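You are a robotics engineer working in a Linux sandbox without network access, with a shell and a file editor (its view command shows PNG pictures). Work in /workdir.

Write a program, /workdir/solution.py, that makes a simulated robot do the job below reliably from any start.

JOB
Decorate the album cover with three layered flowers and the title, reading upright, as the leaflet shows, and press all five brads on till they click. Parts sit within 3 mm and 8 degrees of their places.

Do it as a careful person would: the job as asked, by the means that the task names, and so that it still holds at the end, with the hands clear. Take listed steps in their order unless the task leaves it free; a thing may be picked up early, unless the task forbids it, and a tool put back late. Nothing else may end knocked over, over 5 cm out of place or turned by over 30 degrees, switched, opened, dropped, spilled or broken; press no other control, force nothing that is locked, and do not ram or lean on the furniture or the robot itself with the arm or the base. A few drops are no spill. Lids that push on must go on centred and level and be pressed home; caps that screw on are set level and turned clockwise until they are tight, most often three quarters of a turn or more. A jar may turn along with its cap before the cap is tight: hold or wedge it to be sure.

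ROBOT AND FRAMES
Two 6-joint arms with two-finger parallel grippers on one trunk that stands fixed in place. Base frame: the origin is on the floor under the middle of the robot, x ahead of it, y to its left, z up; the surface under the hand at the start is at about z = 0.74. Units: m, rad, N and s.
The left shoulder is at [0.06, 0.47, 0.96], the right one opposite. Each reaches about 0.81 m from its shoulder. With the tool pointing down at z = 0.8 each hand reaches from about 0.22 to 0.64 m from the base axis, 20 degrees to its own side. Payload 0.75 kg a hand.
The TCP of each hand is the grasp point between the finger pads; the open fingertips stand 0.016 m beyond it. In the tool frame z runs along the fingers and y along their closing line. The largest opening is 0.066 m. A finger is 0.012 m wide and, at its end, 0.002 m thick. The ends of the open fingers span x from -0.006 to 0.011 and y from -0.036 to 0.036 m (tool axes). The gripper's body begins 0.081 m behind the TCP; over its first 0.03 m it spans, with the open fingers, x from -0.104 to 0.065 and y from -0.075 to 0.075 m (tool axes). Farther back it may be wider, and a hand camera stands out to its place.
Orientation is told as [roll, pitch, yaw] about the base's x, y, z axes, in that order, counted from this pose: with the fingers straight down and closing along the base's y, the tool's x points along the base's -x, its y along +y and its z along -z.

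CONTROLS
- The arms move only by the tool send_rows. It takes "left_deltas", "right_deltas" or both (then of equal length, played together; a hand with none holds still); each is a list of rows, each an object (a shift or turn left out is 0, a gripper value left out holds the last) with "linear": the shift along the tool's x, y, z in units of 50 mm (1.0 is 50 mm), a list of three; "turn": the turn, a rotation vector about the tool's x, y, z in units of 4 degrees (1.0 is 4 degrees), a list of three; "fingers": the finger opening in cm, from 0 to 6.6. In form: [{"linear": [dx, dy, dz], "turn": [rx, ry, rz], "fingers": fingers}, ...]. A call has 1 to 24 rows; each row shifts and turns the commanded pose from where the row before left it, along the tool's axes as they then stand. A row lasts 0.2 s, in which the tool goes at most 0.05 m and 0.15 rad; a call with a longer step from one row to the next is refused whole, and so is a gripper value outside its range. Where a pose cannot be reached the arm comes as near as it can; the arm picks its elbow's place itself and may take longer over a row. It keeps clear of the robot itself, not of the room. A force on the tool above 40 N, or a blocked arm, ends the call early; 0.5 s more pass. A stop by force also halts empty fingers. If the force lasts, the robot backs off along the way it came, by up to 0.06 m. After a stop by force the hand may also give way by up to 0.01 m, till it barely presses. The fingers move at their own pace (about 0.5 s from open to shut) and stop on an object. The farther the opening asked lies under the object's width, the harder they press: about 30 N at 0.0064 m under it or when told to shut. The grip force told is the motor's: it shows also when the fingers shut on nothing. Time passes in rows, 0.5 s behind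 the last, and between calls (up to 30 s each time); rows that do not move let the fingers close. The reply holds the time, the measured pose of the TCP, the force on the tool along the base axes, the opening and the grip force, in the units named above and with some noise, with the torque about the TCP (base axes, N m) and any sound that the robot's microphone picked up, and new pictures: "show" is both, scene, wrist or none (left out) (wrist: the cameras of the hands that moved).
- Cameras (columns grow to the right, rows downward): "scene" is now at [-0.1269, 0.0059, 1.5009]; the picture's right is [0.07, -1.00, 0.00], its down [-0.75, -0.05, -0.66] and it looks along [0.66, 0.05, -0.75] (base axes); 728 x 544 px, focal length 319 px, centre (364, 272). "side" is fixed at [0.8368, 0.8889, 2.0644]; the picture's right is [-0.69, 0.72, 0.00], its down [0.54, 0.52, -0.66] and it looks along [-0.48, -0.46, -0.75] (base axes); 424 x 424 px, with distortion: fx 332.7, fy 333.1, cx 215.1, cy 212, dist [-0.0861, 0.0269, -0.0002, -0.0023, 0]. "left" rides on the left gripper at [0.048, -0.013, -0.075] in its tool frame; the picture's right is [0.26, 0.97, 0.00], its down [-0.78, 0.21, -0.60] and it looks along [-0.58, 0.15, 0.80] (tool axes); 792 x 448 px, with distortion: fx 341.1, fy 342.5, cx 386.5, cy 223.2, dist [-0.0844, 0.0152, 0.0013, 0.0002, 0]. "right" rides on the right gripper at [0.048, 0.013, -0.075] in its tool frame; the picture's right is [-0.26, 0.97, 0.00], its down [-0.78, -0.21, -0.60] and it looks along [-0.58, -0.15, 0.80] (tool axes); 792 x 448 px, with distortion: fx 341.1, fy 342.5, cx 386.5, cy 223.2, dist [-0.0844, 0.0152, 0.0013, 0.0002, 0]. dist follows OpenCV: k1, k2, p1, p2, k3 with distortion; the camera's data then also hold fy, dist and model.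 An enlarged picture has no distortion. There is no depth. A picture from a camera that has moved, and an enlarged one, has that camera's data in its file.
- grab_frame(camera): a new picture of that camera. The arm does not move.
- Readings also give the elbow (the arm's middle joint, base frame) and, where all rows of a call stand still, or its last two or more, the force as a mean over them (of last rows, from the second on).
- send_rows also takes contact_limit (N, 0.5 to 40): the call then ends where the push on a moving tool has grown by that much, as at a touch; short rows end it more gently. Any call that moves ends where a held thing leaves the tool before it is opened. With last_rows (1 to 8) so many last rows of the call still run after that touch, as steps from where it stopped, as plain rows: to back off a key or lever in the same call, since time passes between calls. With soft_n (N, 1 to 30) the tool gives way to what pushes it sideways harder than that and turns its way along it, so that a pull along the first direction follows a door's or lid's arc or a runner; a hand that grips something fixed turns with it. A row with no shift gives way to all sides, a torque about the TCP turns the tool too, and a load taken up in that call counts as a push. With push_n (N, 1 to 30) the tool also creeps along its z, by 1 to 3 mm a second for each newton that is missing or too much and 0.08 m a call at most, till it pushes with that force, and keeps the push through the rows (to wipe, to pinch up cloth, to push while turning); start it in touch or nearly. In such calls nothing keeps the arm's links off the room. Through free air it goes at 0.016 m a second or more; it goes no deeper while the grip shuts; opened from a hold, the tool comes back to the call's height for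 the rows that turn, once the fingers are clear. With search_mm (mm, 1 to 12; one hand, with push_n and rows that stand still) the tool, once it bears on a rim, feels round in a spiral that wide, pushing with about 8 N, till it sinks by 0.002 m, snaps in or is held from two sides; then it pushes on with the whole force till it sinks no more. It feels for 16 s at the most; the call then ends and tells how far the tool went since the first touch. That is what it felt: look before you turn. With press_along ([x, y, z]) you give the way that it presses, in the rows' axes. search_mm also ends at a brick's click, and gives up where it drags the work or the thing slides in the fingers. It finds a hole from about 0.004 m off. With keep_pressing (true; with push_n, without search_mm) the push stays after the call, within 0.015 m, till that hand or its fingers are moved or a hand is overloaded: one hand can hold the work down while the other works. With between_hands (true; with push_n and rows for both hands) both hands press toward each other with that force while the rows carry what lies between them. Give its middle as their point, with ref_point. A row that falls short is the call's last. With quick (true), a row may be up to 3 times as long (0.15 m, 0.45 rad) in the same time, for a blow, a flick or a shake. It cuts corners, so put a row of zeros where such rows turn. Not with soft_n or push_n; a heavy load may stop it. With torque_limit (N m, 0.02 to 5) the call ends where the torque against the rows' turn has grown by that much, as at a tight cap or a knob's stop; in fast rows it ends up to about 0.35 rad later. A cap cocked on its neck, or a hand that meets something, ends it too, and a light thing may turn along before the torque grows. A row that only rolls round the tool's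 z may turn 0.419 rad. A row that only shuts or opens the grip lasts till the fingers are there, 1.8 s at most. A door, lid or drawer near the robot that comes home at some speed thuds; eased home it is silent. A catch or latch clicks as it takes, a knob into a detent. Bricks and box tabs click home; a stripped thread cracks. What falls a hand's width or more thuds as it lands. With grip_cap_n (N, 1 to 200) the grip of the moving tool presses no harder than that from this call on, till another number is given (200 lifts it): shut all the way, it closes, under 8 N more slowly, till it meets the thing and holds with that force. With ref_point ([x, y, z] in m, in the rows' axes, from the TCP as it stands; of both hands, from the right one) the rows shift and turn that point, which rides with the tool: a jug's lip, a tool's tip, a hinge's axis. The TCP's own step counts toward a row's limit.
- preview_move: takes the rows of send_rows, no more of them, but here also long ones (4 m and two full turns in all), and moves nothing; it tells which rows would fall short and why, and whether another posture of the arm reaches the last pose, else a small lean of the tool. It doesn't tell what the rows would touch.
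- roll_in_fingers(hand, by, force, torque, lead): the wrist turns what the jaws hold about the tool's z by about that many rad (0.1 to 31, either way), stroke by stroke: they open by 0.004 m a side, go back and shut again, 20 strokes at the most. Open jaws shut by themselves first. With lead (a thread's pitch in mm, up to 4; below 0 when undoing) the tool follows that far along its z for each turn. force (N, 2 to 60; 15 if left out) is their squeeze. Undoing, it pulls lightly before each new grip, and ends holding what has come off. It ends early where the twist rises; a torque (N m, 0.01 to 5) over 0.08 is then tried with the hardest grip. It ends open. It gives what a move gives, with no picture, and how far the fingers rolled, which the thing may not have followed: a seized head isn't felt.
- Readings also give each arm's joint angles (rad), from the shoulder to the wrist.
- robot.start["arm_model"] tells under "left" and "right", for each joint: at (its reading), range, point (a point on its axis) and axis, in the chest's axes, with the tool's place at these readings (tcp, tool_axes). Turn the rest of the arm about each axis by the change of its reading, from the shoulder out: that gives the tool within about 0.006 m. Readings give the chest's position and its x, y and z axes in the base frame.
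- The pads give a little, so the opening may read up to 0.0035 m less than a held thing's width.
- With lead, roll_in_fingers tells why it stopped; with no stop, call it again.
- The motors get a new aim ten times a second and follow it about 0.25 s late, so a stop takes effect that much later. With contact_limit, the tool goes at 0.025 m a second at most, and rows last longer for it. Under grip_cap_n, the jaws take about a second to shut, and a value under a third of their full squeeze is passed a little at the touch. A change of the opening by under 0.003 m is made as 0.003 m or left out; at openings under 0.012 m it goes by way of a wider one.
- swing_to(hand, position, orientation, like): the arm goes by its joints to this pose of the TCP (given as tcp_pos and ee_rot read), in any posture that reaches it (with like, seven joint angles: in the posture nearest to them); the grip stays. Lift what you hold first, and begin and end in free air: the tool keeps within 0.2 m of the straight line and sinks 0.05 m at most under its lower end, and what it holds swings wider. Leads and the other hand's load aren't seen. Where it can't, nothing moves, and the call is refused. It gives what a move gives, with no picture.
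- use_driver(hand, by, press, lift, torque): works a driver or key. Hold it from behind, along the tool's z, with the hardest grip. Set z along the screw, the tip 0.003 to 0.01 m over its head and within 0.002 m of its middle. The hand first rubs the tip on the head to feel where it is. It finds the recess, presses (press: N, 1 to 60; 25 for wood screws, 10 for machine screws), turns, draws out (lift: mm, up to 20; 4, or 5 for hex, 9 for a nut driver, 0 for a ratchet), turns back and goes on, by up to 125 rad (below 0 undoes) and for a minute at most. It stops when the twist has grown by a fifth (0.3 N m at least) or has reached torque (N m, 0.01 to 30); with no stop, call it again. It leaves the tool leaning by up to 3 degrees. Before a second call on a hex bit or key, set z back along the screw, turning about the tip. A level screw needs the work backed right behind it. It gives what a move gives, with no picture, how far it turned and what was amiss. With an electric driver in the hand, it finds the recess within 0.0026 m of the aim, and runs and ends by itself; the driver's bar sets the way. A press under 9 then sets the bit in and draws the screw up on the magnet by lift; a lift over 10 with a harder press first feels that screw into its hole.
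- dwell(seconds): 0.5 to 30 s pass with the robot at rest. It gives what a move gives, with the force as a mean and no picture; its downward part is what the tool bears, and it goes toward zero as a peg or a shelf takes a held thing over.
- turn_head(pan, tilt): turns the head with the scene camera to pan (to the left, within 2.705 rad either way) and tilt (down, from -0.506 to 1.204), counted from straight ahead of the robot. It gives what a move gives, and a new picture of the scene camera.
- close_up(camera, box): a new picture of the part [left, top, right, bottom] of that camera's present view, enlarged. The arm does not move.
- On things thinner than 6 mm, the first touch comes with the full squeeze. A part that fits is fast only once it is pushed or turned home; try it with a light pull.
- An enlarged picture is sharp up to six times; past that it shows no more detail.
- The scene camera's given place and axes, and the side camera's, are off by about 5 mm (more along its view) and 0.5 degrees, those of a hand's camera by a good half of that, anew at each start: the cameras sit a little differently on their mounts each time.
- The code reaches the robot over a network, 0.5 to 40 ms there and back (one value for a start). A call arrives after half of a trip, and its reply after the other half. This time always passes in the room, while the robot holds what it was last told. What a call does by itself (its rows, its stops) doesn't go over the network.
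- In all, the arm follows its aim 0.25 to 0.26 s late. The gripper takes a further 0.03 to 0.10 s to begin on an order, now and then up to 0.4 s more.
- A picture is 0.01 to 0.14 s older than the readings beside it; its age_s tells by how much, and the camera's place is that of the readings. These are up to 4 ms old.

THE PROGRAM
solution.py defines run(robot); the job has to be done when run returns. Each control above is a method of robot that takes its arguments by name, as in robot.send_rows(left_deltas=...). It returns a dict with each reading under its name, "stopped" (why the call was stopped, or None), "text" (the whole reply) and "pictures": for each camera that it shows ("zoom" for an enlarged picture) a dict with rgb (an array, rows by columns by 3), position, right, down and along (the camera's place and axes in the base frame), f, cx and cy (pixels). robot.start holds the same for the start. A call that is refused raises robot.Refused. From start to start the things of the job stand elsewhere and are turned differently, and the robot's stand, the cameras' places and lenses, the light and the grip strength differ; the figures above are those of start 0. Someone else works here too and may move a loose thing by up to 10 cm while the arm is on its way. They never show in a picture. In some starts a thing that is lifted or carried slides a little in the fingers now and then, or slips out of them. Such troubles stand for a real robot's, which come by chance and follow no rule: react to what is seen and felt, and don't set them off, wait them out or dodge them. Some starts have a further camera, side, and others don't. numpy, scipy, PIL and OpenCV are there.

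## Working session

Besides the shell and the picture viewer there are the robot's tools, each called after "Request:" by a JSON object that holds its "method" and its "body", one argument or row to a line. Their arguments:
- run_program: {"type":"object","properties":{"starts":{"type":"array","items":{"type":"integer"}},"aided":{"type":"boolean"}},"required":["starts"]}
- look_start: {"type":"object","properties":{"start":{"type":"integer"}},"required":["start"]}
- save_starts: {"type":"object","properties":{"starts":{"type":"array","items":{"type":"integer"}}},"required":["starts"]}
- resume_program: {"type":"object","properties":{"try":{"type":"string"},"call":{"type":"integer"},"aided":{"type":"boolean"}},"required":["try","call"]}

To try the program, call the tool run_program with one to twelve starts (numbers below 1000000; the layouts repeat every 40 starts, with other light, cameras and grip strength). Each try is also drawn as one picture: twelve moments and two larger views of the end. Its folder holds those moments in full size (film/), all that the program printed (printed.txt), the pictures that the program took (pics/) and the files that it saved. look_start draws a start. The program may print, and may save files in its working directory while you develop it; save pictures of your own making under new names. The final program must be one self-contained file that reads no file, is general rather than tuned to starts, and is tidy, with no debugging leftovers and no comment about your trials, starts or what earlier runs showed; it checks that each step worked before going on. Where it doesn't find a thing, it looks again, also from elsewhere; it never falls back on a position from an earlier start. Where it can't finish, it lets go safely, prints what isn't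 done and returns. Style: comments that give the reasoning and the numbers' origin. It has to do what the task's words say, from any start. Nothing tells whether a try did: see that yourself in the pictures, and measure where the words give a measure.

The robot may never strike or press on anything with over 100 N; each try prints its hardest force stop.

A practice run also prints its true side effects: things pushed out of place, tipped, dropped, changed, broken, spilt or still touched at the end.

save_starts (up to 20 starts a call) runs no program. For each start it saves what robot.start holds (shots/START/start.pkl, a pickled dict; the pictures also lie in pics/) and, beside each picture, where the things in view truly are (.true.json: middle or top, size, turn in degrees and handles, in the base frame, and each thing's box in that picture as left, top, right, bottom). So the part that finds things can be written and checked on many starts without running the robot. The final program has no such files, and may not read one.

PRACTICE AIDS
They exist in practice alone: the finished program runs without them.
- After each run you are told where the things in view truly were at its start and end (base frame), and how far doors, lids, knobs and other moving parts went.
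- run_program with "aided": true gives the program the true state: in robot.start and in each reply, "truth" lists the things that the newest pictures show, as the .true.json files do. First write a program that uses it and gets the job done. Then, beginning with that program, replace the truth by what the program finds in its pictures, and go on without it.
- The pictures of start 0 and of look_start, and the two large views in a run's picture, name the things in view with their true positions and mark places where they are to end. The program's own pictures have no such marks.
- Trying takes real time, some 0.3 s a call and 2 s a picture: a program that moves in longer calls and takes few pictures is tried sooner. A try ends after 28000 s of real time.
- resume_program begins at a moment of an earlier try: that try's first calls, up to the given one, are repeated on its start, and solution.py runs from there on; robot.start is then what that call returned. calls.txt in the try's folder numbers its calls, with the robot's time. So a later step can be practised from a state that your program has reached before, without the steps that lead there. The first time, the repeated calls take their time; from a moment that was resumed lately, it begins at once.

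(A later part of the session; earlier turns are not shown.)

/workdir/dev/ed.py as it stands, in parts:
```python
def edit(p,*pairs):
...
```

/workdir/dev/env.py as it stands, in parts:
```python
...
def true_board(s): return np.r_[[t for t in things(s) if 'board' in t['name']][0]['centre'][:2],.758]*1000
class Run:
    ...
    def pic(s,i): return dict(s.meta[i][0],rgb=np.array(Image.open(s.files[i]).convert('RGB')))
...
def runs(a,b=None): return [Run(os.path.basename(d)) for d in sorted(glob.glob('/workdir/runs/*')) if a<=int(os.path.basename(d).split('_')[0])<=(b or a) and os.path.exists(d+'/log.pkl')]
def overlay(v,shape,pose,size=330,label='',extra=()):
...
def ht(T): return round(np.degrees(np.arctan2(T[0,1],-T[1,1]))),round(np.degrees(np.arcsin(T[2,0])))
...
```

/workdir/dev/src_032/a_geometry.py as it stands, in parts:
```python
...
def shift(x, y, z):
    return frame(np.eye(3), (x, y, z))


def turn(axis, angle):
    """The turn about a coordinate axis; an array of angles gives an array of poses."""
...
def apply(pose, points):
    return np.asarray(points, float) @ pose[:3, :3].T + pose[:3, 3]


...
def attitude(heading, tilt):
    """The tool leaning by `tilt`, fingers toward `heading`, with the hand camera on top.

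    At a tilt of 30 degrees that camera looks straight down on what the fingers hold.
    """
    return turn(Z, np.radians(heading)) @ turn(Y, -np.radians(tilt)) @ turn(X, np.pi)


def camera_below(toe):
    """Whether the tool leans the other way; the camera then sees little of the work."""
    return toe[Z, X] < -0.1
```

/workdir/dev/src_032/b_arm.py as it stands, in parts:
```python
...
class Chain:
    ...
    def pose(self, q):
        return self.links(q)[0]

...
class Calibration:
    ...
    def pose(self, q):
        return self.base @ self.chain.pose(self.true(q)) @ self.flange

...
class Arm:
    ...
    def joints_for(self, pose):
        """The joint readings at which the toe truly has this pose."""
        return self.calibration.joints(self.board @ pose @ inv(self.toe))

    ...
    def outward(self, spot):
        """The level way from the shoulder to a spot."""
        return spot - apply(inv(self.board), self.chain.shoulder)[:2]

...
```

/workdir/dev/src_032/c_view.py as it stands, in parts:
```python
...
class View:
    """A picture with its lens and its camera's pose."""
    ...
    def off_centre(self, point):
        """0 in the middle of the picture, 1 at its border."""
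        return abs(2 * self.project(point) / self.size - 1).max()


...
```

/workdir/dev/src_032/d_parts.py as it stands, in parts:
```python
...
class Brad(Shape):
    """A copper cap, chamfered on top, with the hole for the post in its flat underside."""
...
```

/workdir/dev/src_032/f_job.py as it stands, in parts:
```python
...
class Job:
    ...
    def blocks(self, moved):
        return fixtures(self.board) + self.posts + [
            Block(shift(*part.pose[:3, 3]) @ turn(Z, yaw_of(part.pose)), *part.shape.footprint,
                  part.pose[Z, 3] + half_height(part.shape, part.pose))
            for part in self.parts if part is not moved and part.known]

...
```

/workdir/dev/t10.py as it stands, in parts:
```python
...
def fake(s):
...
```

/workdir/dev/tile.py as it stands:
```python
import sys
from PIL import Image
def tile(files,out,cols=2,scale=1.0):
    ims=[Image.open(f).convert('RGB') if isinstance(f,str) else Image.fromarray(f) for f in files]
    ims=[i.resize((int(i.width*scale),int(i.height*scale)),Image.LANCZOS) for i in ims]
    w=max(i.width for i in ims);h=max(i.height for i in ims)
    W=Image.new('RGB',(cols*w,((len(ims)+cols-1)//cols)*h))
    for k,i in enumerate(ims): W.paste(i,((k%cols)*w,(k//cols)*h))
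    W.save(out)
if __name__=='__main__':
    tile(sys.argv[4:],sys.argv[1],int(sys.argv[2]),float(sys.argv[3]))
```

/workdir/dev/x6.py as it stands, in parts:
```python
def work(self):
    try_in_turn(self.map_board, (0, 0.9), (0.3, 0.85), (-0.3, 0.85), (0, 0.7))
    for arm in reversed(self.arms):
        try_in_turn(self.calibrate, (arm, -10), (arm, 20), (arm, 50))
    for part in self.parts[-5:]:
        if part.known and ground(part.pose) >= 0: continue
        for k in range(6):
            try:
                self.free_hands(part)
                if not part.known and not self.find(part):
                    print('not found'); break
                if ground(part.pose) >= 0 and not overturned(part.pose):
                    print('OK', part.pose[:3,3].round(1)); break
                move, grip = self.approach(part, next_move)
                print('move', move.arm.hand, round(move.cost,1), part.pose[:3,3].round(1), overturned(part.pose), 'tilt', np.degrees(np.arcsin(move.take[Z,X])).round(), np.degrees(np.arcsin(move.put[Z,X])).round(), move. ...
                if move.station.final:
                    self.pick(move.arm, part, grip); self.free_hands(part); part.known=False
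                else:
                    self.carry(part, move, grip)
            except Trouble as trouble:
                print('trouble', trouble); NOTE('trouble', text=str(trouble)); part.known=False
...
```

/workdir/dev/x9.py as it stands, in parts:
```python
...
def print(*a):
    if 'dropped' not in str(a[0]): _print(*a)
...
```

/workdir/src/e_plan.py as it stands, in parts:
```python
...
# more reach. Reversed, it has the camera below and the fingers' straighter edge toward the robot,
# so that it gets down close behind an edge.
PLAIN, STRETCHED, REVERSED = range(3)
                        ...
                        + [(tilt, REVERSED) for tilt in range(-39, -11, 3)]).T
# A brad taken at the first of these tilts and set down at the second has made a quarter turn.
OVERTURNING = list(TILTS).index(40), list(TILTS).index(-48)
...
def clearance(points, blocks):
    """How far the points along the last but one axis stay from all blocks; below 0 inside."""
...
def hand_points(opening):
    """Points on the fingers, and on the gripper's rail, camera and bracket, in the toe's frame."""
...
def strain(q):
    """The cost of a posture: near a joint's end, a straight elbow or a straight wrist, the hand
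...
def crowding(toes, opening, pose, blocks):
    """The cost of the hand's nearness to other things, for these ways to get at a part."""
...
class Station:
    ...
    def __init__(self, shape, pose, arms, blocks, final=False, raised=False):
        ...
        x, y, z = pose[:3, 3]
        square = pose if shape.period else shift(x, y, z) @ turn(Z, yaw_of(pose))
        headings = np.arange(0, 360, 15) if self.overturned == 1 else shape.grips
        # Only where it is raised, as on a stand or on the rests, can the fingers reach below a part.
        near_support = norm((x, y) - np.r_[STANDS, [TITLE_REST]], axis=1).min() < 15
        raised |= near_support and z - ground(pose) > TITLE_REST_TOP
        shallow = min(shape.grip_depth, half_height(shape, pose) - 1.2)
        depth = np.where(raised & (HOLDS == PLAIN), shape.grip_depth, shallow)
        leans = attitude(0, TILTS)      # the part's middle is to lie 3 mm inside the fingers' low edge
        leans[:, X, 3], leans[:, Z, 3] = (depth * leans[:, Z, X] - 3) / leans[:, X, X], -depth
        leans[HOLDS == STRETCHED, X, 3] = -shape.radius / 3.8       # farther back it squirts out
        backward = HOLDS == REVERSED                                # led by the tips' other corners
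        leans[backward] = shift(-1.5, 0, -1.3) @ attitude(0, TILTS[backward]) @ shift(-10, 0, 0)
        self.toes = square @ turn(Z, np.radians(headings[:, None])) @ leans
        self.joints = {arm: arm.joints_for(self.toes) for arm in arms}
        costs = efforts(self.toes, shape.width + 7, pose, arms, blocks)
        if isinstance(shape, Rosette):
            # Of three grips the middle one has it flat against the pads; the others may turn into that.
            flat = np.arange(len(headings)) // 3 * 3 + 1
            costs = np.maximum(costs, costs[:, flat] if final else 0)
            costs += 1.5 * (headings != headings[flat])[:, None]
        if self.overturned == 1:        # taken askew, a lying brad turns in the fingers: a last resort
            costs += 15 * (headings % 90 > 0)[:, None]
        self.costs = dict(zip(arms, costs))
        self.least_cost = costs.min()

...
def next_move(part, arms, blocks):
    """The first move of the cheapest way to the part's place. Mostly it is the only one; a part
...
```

View /workdir/view/f421.png

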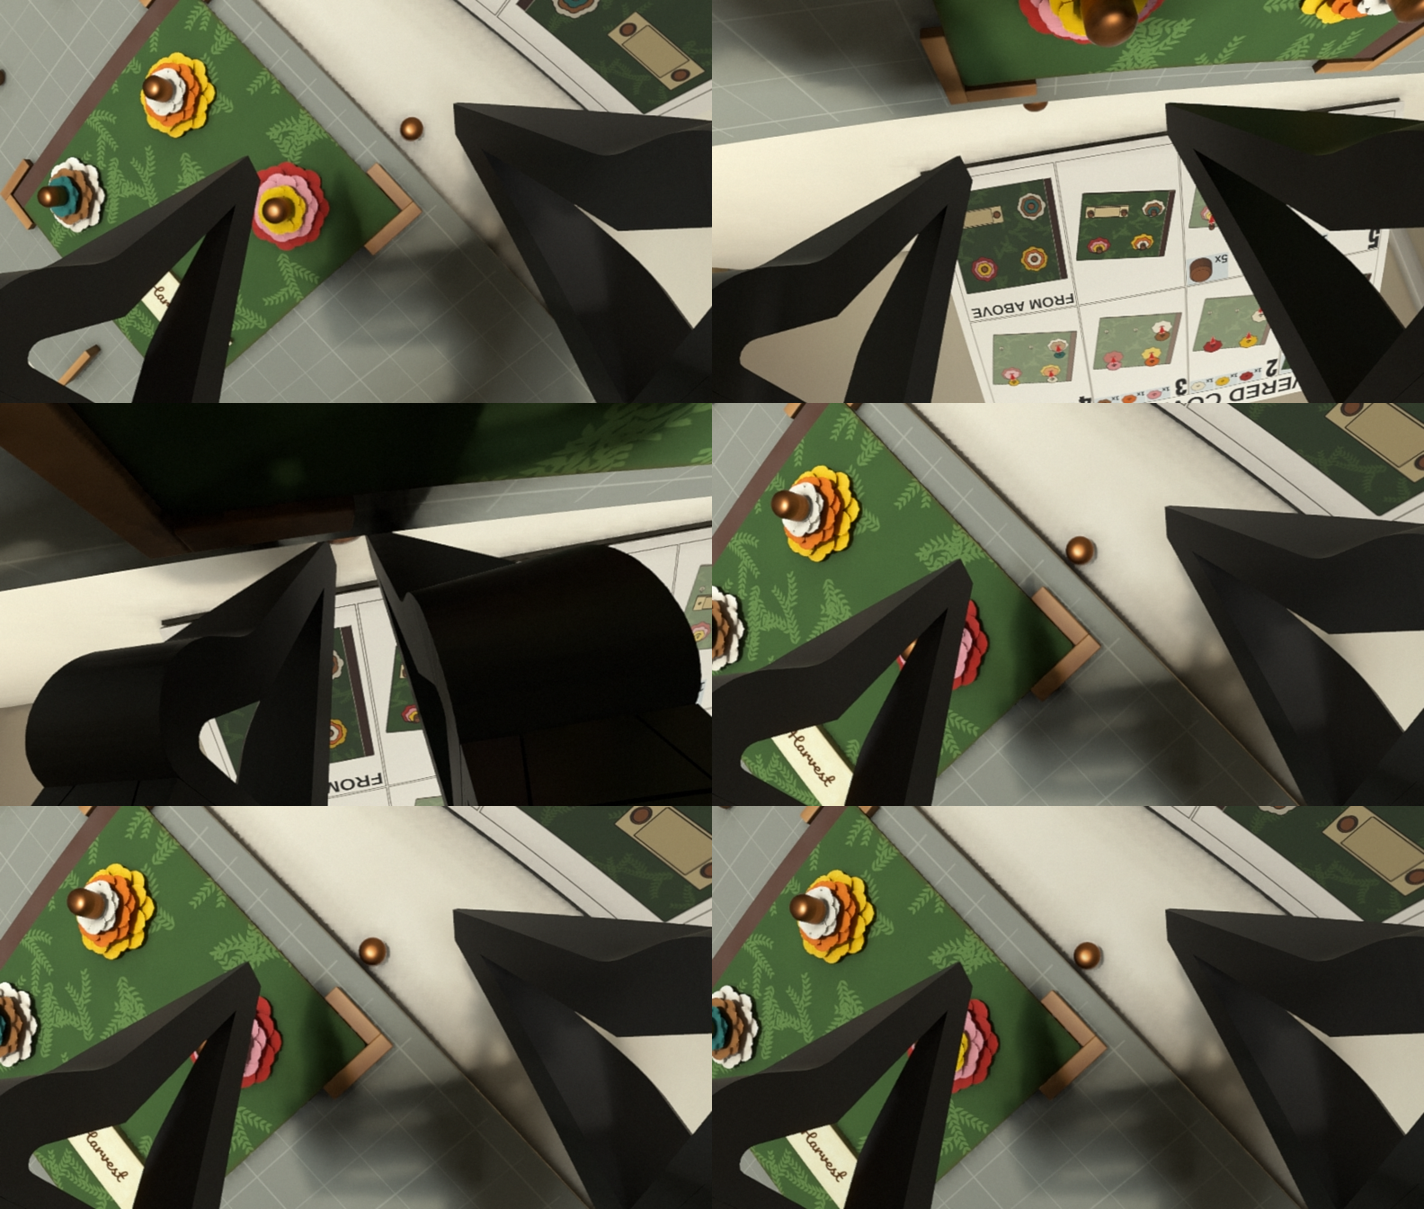

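```bash
cd /workdir/dev; cp -r ../src src_034; cat > t44.py <<'E'
from env import *
r=Run('027_start267'); B=true_board(27); p=np.array([635,26,747])-B
cams={d['index']:d['cam'] for d in r['look']}
ims=[]
for i,cam in cams.items():
    v=View(r.pic(i),cam)
    if i>118 and v.off_centre(p)<.95 and cam[0,3]>60:
        print(i,cam[:3,3],[d['hand'] for d in r['look'] if d['index']==i])
        ims.append(overlay(v,Brad(),shift(*p)@turn(Y,-np.pi/2),label=str(i)))
tile(ims[:8],'/workdir/view/b27.png',4)
E
python t44.py
```

```text
119 [ 139.05 -189.62  105.07] ['right']
134 [135.3  -25.03 182.18] ['left']
138 [163.94  80.38 184.02] ['left']
```

View /workdir/view/b27.png

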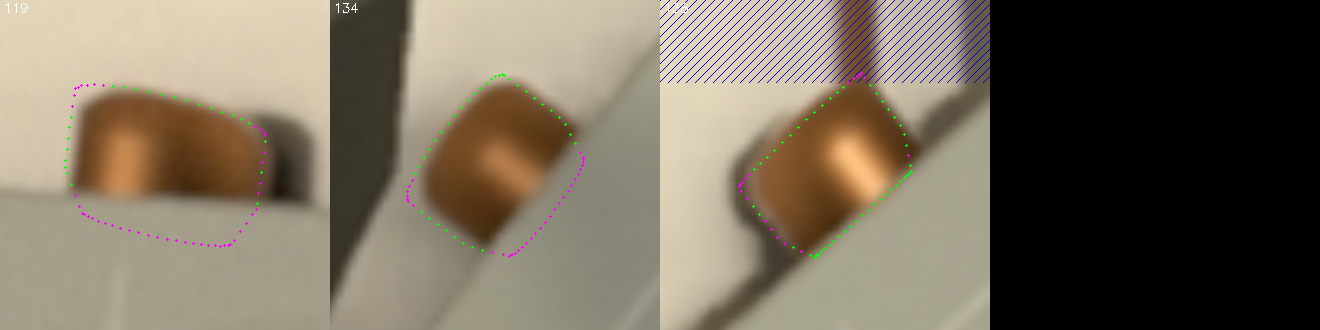

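```bash
cd /workdir/dev; cat > t45.py <<'E'
from t10 import *
def setup(s,xyz,lying):
    J=fake(s)
    for p in J.parts[:14]: p.done=True; p.pose=p.place; p.known=True
    p=J.parts[14]; p.pose=shift(*(np.array(xyz)-true_board(s)))@(turn(Y,np.pi/2) if lying else np.eye(4)); p.known=True
    return J,p
if __name__=='__main__':
  for s,xyz,lying in ((27,(635,26,747),1),(21,(640,-91,745),0)):
    J,p=setup(s,xyz,lying); blocks=J.blocks(p)
    prof=np.float32(apply(p.pose,p.shape.corners)[:,[0,2]]); hull=cv2.approxPolyDP(cv2.convexHull(prof),.05,True)[:,0]; e=np.roll(hull,-1,0)-hull; n=np.c_[-e[:,1],e[:,0]]/norm(e,axis=1)[:,None]
    if ((prof.mean(0)-hull)*n).sum(1).min()<0: n=-n
    res=[]
    for arm in J.arms:
      o=arm.outward(p.pose[:2,3]); h0=np.degrees(np.arctan2(o[1],o[0]))
      for opening in (0,30,66):
        F,Bd=hand_points(opening)
        for dh,tilt,roll in itertools.product(range(-30,31,10),range(24,58,4),range(0,360,15)):
            R=attitude(h0+dh,tilt)@turn(Z,np.radians(roll)); f=apply(R,F)
            low=f[f[:,2].argmin()]
            if not np.isfinite(strain(arm.joints_for(shift(*(p.pose[:3,3]+(0,0,5)-low))@R))): continue
            for dx in range(0,13,3):
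                g=f-low+p.pose[:3,3]+(dx,0,0)
                # rest on the edge
                dense=np.linspace(g.reshape(2,8,12,3)[:,:-1],g.reshape(2,8,12,3)[:,1:],6).reshape(-1,3)
                dz=max(np.where(dense[:,0]<165.5,.5,-17)-dense[:,2])
                T=shift(*(p.pose[:3,3]+(dx,0,dz)-low))@R
                st=strain(arm.joints_for(T))
                if not np.isfinite(st): continue
                d=dense[:,[0,2]]+(0,dz); ov=((d[:,None]-hull)*n).sum(-1).min(1).max()
                if ov<1: continue
                cb=clearance(apply(T,Bd),blocks); cf=clearance(apply(T,F),blocks[2:])
                if min(cb,cf)>1: res.append((ov,arm.hand,opening,h0+dh,tilt,roll,dx,dz,st,cb,cf,arm.joints_for(T)))
    res.sort(key=lambda r:-r[0]); print(s,len(res))
    for op in (0,30,66):
        for r in [r for r in res if r[2]==op][:3]+[r for r in res if r[2]==op and r[8]<10][:3]: print(*[np.round(x,1) if not isinstance(x,(str,np.ndarray)) else x for x in r])
E
time python t45.py
```

```text
27 9
1.0 left 0 -47.7 48 150 6 2.9 12.3 2.3 9.7 [ 0.6   1.2   0.75  0.45  0.4  -0.06]
1.0 left 30 -47.7 48 150 6 2.9 12.0 9.3 3.4 [0.62 1.2  0.73 0.4  0.41 0.02]
2.6 left 66 -57.7 48 165 3 3.6 6.5 5.4 1.5 [ 0.62  1.18  0.77  0.66  0.48 -0.61]
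2.1 left 66 -57.7 48 150 3 3.9 12.6 13.6 9.9 [ 0.61  1.21  0.7   0.61  0.52 -0.29]
1.7 left 66 -57.7 52 165 3 4.6 6.0 1.1 2.5 [ 0.61  1.15  0.87  0.9   0.4  -0.86]
2.6 left 66 -57.7 48 165 3 3.6 6.5 5.4 1.5 [ 0.62  1.18  0.77  0.66  0.48 -0.61]
1.7 left 66 -57.7 52 165 3 4.6 6.0 1.1 2.5 [ 0.61  1.15  0.87  0.9   0.4  -0.86]
1.3 left 66 -57.7 52 150 6 2.4 7.7 8.3 9.9 [ 0.6   1.19  0.78  0.82  0.44 -0.51]
21 920
4.8 right 0 63.2 44 225 3 -2.4 6.5 10.9 5.2 [ 0.44  1.18  0.78  0.75  0.67 -0.36]
4.8 right 0 43.2 32 210 3 -2.1 11.5 28.9 6.8 [0.54 1.2  0.64 0.17 0.75 0.22]
4.8 right 0 53.2 36 225 3 -2.7 6.8 26.0 6.1 [0.5  1.19 0.71 0.39 0.7  0.12]
4.8 right 0 63.2 44 225 3 -2.4 6.5 10.9 5.2 [ 0.44  1.18  0.78  0.75  0.67 -0.36]
4.8 right 0 53.2 36 225 3 -2.7 6.8 26.0 6.1 [0.5  1.19 0.71 0.39 0.7  0.12]
4.7 right 0 33.2 32 210 3 -1.2 6.4 20.7 4.8 [0.57 1.18 0.68 0.01 0.72 0.51]
4.8 right 30 63.2 40 225 0 -0.7 6.3 27.1 7.8 [ 0.48  1.18  0.72  0.59  0.73 -0.18]
4.8 right 30 63.2 40 225 3 -1.4 10.7 26.4 10.8 [ 0.48  1.2   0.68  0.59  0.75 -0.17]
4.7 right 30 63.2 44 225 3 -1.8 5.5 18.8 10.0 [ 0.47  1.16  0.79  0.74  0.66 -0.33]
4.8 right 30 63.2 40 225 0 -0.7 6.3 27.1 7.8 [ 0.48  1.18  0.72  0.59  0.73 -0.18]
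4.7 right 30 63.2 44 225 3 -1.8 5.5 18.8 10.0 [ 0.47  1.16  0.79  0.74  0.66 -0.33]
4.7 right 30 53.2 36 225 3 -2.7 9.2 27.9 7.7 [0.52 1.2  0.67 0.36 0.72 0.17]
4.8 right 66 63.2 40 225 3 -4.0 8.3 28.1 10.6 [ 0.51  1.19  0.68  0.56  0.74 -0.13]
4.8 right 66 63.2 40 210 0 -1.3 4.2 29.8 4.3 [ 0.51  1.13  0.8   0.6   0.68 -0.44]
4.8 right 66 63.2 40 210 3 -4.0 5.0 27.7 1.6 [ 0.51  1.15  0.77  0.59  0.7  -0.43]
4.8 right 66 63.2 40 225 3 -4.0 8.3 28.1 10.6 [ 0.51  1.19  0.68  0.56  0.74 -0.13]
4.8 right 66 63.2 40 210 0 -1.3 4.2 29.8 4.3 [ 0.51  1.13  0.8   0.6   0.68 -0.44]
4.8 right 66 63.2 40 210 3 -4.0 5.0 27.7 1.6 [ 0.51  1.15  0.77  0.59  0.7  -0.43]
real	0m19.369s
user	0m19.439s
sys	0m0.100s
```

```bash
cd /workdir/dev; cat > t46.py <<'E'
from env import *
ims=[]
def crop(rgb,label,hand):
    im=np.ascontiguousarray(cv2.resize(rgb[100:210,320:470] if hand=='right' else rgb[100:210,300:450],None,fx=2.2,fy=2.2,interpolation=cv2.INTER_CUBIC)); im=(255*(im/255)**.7).astype(np.uint8)
    cv2.putText(im,label,(3,14),0,.45,(0,255,0)); return im
for r in runs(25,33):
    for g in r['gripped']:
        if 'brad' in g['name'] and camera_below(g['take']) and g['take'][2,3]<0:
            m=[m for m in r['move'] if m['call']<g['call']][-1]
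            tr=[t['text'] for t in r['trouble'] if g['call']<=t['call']<g['call']+4]
            n=sum(1 for f in r['follow'] if m['call']<f['call']<=g['call'] and 'settle' in f['who'])
            q=[f for f in r['follow'] if f['call']<=g['call']][-1]['q']
            print(r.dir[14:],g['call'],round(m['cost']),ht(g['take']),g['take'][:3,3].round(1),(g['before']-g['take'])[:3,3].round(1),(g['toe']-g['take'])[:3,3].round(1),round(g['width'],1),n,q[1].round(3),tr)
            if r.start%40==21 or len(ims)<4: ims.append(crop(r.pic(g['pic'])['rgb'],r.dir[14:]+' %d'%g['take'][1,3],m['hand']))
ims.append(crop(np.array(Image.open('/workdir/runs/034_start421/pics/656_right.png').convert('RGB')),'421','right'))
tile(ims[-12:],'/workdir/view/g21.png',4)
E
python t46.py
```

```text
030_start320 552 24 (180, -33) [ 193.8 -215.1   -8.9] [-0.5 -0.4  0.3] [-0.1 -0.4 -0.2] 13.0 1 1.05 []
030_start330 521 13 (180, -27) [188.9 -55.7  -9.8] [-0.3 -0.2 -0.7] [-0.4 -0.2 -0.7] 13.0 2 1.049 []
030_start341 615 30 (-165, -39) [189.7 -68.9  -8. ] [1.6 0.  2.9] [1.  2.  3.1] 12.5 14 1.159 []
030_start348 542 22 (180, -21) [ 183.9 -229.8  -10.7] [-0.   0.2 -0.1] [-0.1  0.2 -0.5] 13.0 1 1.135 []
030_start353 507 20 (180, -18) [ 184.  -128.5  -11.2] [ 0.4 -0.1  0.4] [ 0.8 -0.6 -0.1] 12.8 1 1.049 []
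030_start355 534 19 (-170, -33) [191.4 -98.7  -8.9] [-0.  -0.1  0.5] [ 0.2 -0.1  0.7] 12.8 1 1.147 []
030_start358 567 25 (-165, -39) [191.9 -68.9  -8. ] [ 1.1 -0.1  1.4] [ 0.7 -0.2  1. ] 12.4 9 1.172 []
033_start21 231 28 (-170, -39) [189.2 -69.6  -8. ] [ 1.3 -0.3  3.2] [-0.1  2.2  2.8] 12.3 15 1.184 []
```

View /workdir/view/g21.png

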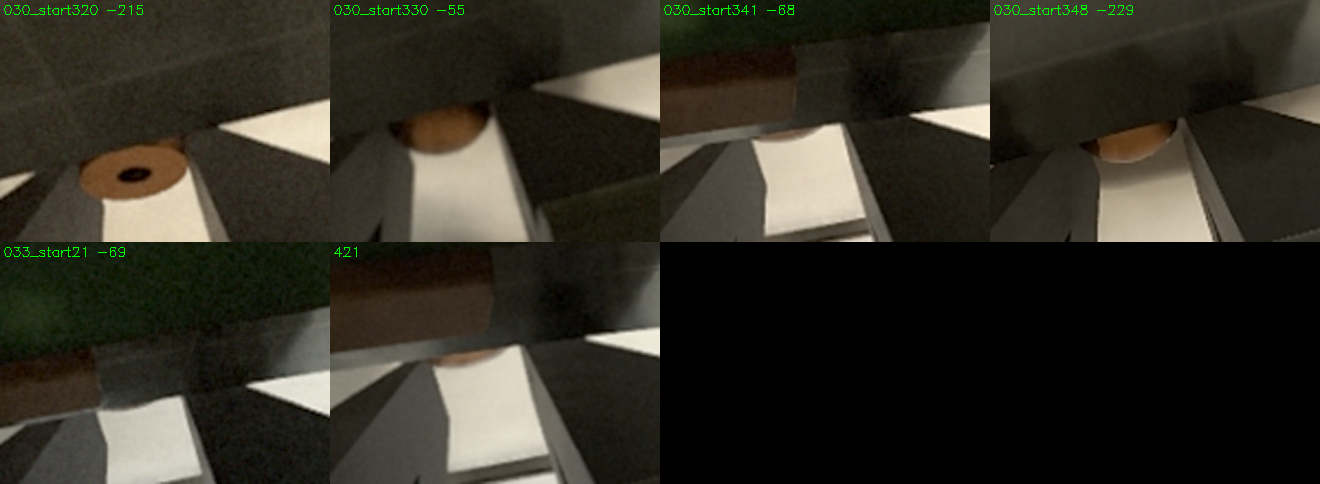

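```bash
cd /workdir/dev; cat > t47.py <<'E'
from t45 import *
def edge_gap(T,opening):
    f=apply(T,hand_points(opening)[0]).reshape(2,8,12,3); d=np.linspace(f[:,:-1],f[:,1:],12).reshape(-1,3)
    return d[d[:,0]<165,2].min(), d[:,2].min()+18
if __name__=='__main__':
  for s,xyz in ((21,(645,-92,745)),(21,(640,-91,745)),(21,(637.5,-91,745))):
    J,p=setup(s,xyz,0); blocks=J.blocks(p); arm=J.arms[1]; print(s,xyz)
    for bank in (0,-8,-12,-16,-20,8,12,16,20):
        res=[]
        for h,tilt in itertools.product(range(165,211,5),range(-45,-20,3)):
            T=p.pose@turn(Z,np.radians(h))@shift(-1.5,0,-1.3)@turn(X,np.radians(bank))@attitude(0,tilt)@shift(-10,0,0)
            q=arm.joints_for(T); st=strain(q); cr=crowding(T[None],21,p.pose,blocks)[0]
            res.append((st+cr,st,cr,h,tilt,*edge_gap(T,22),clearance(apply(T,hand_points(22)[1]),blocks),q[1]))
        print(bank,np.array(min(res)))
E
python t47.py
```

```text
21 (645, -92, 745)
0 [ 17.25   5.7   11.55 190.   -39.    -3.23   3.7   10.17   1.17]
-8 [ 11.12   4.54   6.58 190.   -36.     0.95   1.97  15.57   1.15]
-12 [  9.19   4.9    4.29 190.   -33.     2.56   1.12  19.07   1.15]
-16 [  8.4    4.32   4.08 195.   -33.     3.8    0.28  22.67   1.14]
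-20 [  7.98   4.69   3.29 200.   -33.     4.6   -0.54  24.76   1.15]
8 [ 50.1   11.44  38.65 195.   -39.    -7.19   1.97   8.49   1.2 ]
12 [   inf   3.82    inf 210.   -42.   -11.58   1.12  10.91   1.11]
16 [   inf   4.03    inf 210.   -45.   -13.44   0.28   3.27   1.1 ]
20 [   inf   4.14    inf 210.   -45.   -14.7   -0.54   1.07   1.11]
21 (640, -91, 745)
0 [ 40.01  12.06  27.95 195.   -33.    -6.6    3.7   18.01   1.2 ]
-8 [ 18.38   5.13  13.25 190.   -33.    -2.79   1.97  19.47   1.16]
-12 [ 17.74   5.82  11.92 195.   -30.    -1.91   1.12  26.56   1.17]
-16 [ 15.46   5.06  10.4  195.   -30.    -0.56   0.28  27.67   1.16]
-20 [ 15.2    4.61  10.58 195.   -30.    -1.15  -0.54  27.07   1.15]
8 [   inf   3.41    inf 210.   -39.   -12.85   1.97  18.49   1.11]
12 [   inf   3.45    inf 210.   -42.   -14.14   1.12  10.91   1.09]
16 [   inf   3.6     inf 210.   -42.   -15.2    0.28   8.71   1.11]
20 [   inf   3.76    inf 210.   -45.   -16.48  -0.54   1.07   1.1 ]
21 (637.5, -91, 745)
0 [ 47.97   5.82  42.15 190.   -36.    -8.52   3.7   14.46   1.17]
-8 [ 32.37  12.28  20.09 185.   -30.    -4.51   1.97  16.     1.21]
-12 [ 30.64   5.15  25.48 190.   -30.    -3.79   1.12  21.62   1.16]
-16 [ 27.05   6.2   20.85 190.   -27.    -3.58   0.28  23.21   1.18]
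-20 [ 21.87   6.09  15.78 195.   -27.    -1.76  -0.54  30.49   1.18]
8 [   inf   3.17    inf 210.   -39.   -14.33   1.97  18.49   1.1 ]
12 [   inf   3.26    inf 210.   -42.   -15.42   1.12  10.91   1.08]
16 [   inf   3.38    inf 210.   -42.   -16.37   0.28   8.71   1.1 ]
20 [   inf   3.55    inf 210.   -45.   -17.44  -0.54   1.07   1.09]
```

```bash
cd /workdir/dev; cat > t48.py <<'E'
from t47 import *
if not os.path.exists('tb.pkl'):
    S={}
    for r in runs(20,33):
        for d in r['call']:
            for t in d['reply'].get('truth') or []:
                if 'brad' in t['name'] and 'centre' in t and t['centre'][2]<.75 and t['centre'][2]>.7:
                    c=np.array(t['centre'])*1000; L=S.setdefault(r.start%40,[])
                    if all(norm(c-o[0])>25 for o in L): L.append((c,t['tilt'],t['yaw']))
    S[21].append((np.array([640,-91,745]),0,0))
    pickle.dump(S,open('tb.pkl','wb'))
S=pickle.load(open('tb.pkl','rb'))
for s in sorted(S):
    for c,tilt,yaw in S[s]:
        if tilt not in (0,180) or c[0]-true_board(s)[0]>192: continue
        J,p=setup(s,c,0); p.pose=p.pose@turn(Y,np.radians(tilt)); t=time.time(); m=next_move(p,J.arms,J.blocks(p))
        print(s,p.pose[:2,3].round(),tilt,round(m.cost,1),m.arm.hand[0],ht(m.take),np.round(edge_gap(m.take,22),1),m.arm.joints_for(m.take)[1].round(2),round(time.time()-t,1))
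E
python t48.py > /tmp/a.txt
cat > /tmp/e.py <<'E'
from ed import edit
edit('e_plan.py',
(("# so that it gets down close behind an edge.","# A brad taken at the first"),
'''# so that it gets down close behind an edge. There it may also bank sideways: that adds reach
# without turning one finger toward the edge.
PLAIN, STRETCHED, REVERSED = range(3)
HOLDS, TILTS, BANKS = np.array([*itertools.product([PLAIN], (*range(0, 40, 3), *range(40, 53, 2), -48), [0]),
                                *itertools.product([STRETCHED], range(44, 53, 2), [0]),
                                *itertools.product([REVERSED], range(-39, -11, 3), [0]),
                                *itertools.product([REVERSED], range(-39, -23, 3), (-12, 12))]).T
'''),
("""        leans = attitude(0, TILTS)      # the part's middle is to lie 3 mm inside the fingers' low edge
""","""        leans = turn(X, np.radians(BANKS)) @ attitude(0, TILTS)
        backward = shift(-1.5, 0, -1.3) @ leans @ shift(-10, 0, 0)  # led by the tips' other corners
        # Otherwise the part's middle is to lie 3 mm inside the fingers' low edge.
"""),
("""        backward = HOLDS == REVERSED                                # led by the tips' other corners
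        leans[backward] = shift(-1.5, 0, -1.3) @ attitude(0, TILTS[backward]) @ shift(-10, 0, 0)
""","""        leans[HOLDS == REVERSED] = backward[HOLDS == REVERSED]
"""),
("""        if isinstance(shape, Rosette):
            # Of three""","""        costs[..., BANKS != 0] += 1.5 if isinstance(shape, Brad) else np.inf    # flat parts need level tips
        if isinstance(shape, Rosette):
            # Of three"""))
E
cat ed.py; PYTHONPATH=. python /tmp/e.py; sed -n 8,22p ../src/e_plan.py; python t48.py > /tmp/b.txt; paste /tmp/a.txt <(cut -d']' -f2- /tmp/b.txt)
```

```text
def edit(p,*pairs):
    p='/workdir/src/'+p if '/' not in p else p
    s=open(p).read()
    for old,new in pairs:
        if isinstance(old,tuple): old=s[s.index(old[0]):s.index(old[1],s.index(old[0])) if old[1] else None]
        assert s.count(old)==1,(p,old,s.count(old))
        s=s.replace(old,new)
    open(p,'w').write(s)
# The ways to hold the hand, each with its tilts. Stretched, it takes a part behind the middle, for
# more reach. Reversed, it has the camera below and the fingers' straighter edge toward the robot,
# so that it gets down close behind an edge. There it may also bank sideways: that adds reach
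# without turning one finger toward the edge.
PLAIN, STRETCHED, REVERSED = range(3)
HOLDS, TILTS, BANKS = np.array([*itertools.product([PLAIN], (*range(0, 40, 3), *range(40, 53, 2), -48), [0]),
                                *itertools.product([STRETCHED], range(44, 53, 2), [0]),
                                *itertools.product([REVERSED], range(-39, -11, 3), [0]),
                                *itertools.product([REVERSED], range(-39, -23, 3), (-12, 12))]).T
# A brad taken at the first of these tilts and set down at the second has made a quarter turn.
OVERTURNING = list(TILTS).index(40), list(TILTS).index(-48)

PRESSING_GAP = 5.0                      # fingertips so far apart keep a brad's head level
DECK_EDGE, DECK_TOP = 180.0, 835.0      # the plate that bears the arms, in the base frame

0 [ 184. -215.] 180 23.4 r (180, -30, 0) [9.2 3.7] 1.06 3.8	 180 23.4 r (180, -30, 0) [9.2 3.7] 1.06 6.8
10 [178. -56.] 0 13.3 r (180, -24, 0) [6.4 3.7] 1.06 0.6	 0 13.3 r (180, -24, 0) [6.4 3.7] 1.06 1.1
21 [180. -72.] 0 29.0 r (-170, -39, 0) [-3.2  3.7] 1.17 0.9	 0 23.5 r (-170, -32, 12) [2.6 1.1] 1.15 1.5
21 [ 182. -275.] 180 19.1 r (0, 15, 0) [4.7 2.2] 1.0 4.9	 180 19.1 r (0, 15, 0) [4.7 2.2] 1.0 8.1
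21 [175. -71.] 0 51.2 r (-165, -33, 0) [-6.6  3.7] 1.2 0.9	 0 31.9 r (-165, -29, 12) [-1.9  1.1] 1.17 1.5
25 [ 182. -176.] 180 19.6 r (0, 15, 0) [4.7 2.2] 0.98 4.0	 180 19.6 r (0, 15, 0) [4.7 2.2] 0.98 6.6
28 [ 173. -230.] 0 22.0 r (-175, -21, 0) [-1.6  3.7] 1.07 0.7	 0 22.0 r (-175, -21, 0) [-1.6  3.7] 1.07 1.2
33 [ 173. -129.] 0 20.2 r (180, -18, 0) [2.8 3.7] 1.04 0.7	 0 20.2 r (180, -18, 0) [2.8 3.7] 1.04 1.3
35 [ 181. -101.] 0 19.5 r (-170, -33, 0) [0.1 3.7] 1.15 0.9	 0 19.5 r (-170, -33, 0) [0.1 3.7] 1.15 1.3
38 [182. -72.] 0 24.9 r (-165, -39, 0) [-2.9  3.7] 1.15 0.9	 0 22.6 r (-170, -32, 12) [4.8 1.1] 1.16 1.4
38 [ 189. -102.] 0 16.4 r (-175, -39, 0) [5.2 3.7] 1.14 0.9	 0 16.4 r (-175, -39, 0) [5.2 3.7] 1.14 1.4
```

```bash
cd /workdir; sed -n '/^class Station/,/least_cost = /p' src/e_plan.py; sed 's/if part.known and ground(part.pose) >= 0: continue/if part.known and ground(part.pose) >= 0: continue\n        for arm in self.arms: arm.mishaps=[]/' dev/x6.py > dev/x11.py; python dev/build.py x11.py rec.py
```

```text
class Station:
    """A pose in which a part may rest, with the cost of each grip and tilt of the hand there."""

    def __init__(self, shape, pose, arms, blocks, final=False, raised=False):
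        self.pose, self.final = pose, final
        self.overturned = overturned(pose)
        self.round = shape.period == 0 and self.overturned != 1
        x, y, z = pose[:3, 3]
        square = pose if shape.period else shift(x, y, z) @ turn(Z, yaw_of(pose))
        headings = np.arange(0, 360, 15) if self.overturned == 1 else shape.grips
        # Only where it is raised, as on a stand or on the rests, can the fingers reach below a part.
        near_support = norm((x, y) - np.r_[STANDS, [TITLE_REST]], axis=1).min() < 15
        raised |= near_support and z - ground(pose) > TITLE_REST_TOP
        shallow = min(shape.grip_depth, half_height(shape, pose) - 1.2)
        depth = np.where(raised & (HOLDS == PLAIN), shape.grip_depth, shallow)
        leans = turn(X, np.radians(BANKS)) @ attitude(0, TILTS)
        backward = shift(-1.5, 0, -1.3) @ leans @ shift(-10, 0, 0)  # led by the tips' other corners
        # Otherwise the part's middle is to lie 3 mm inside the fingers' low edge.
        leans[:, X, 3], leans[:, Z, 3] = (depth * leans[:, Z, X] - 3) / leans[:, X, X], -depth
        leans[HOLDS == STRETCHED, X, 3] = -shape.radius / 3.8       # farther back it squirts out
        leans[HOLDS == REVERSED] = backward[HOLDS == REVERSED]
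        self.toes = square @ turn(Z, np.radians(headings[:, None])) @ leans
        self.joints = {arm: arm.joints_for(self.toes) for arm in arms}
        costs = efforts(self.toes, shape.width + 7, pose, arms, blocks)
        costs[..., BANKS != 0] += 1.5 if isinstance(shape, Brad) else np.inf    # flat parts need level tips
        if isinstance(shape, Rosette):
            # Of three grips the middle one has it flat against the pads; the others may turn into that.
            flat = np.arange(len(headings)) // 3 * 3 + 1
            costs = np.maximum(costs, costs[:, flat] if final else 0)
            costs += 1.5 * (headings != headings[flat])[:, None]
        if self.overturned == 1:        # taken askew, a lying brad turns in the fingers: a last resort
            costs += 15 * (headings % 90 > 0)[:, None]
        self.costs = dict(zip(arms, costs))
        self.least_cost = costs.min()
```

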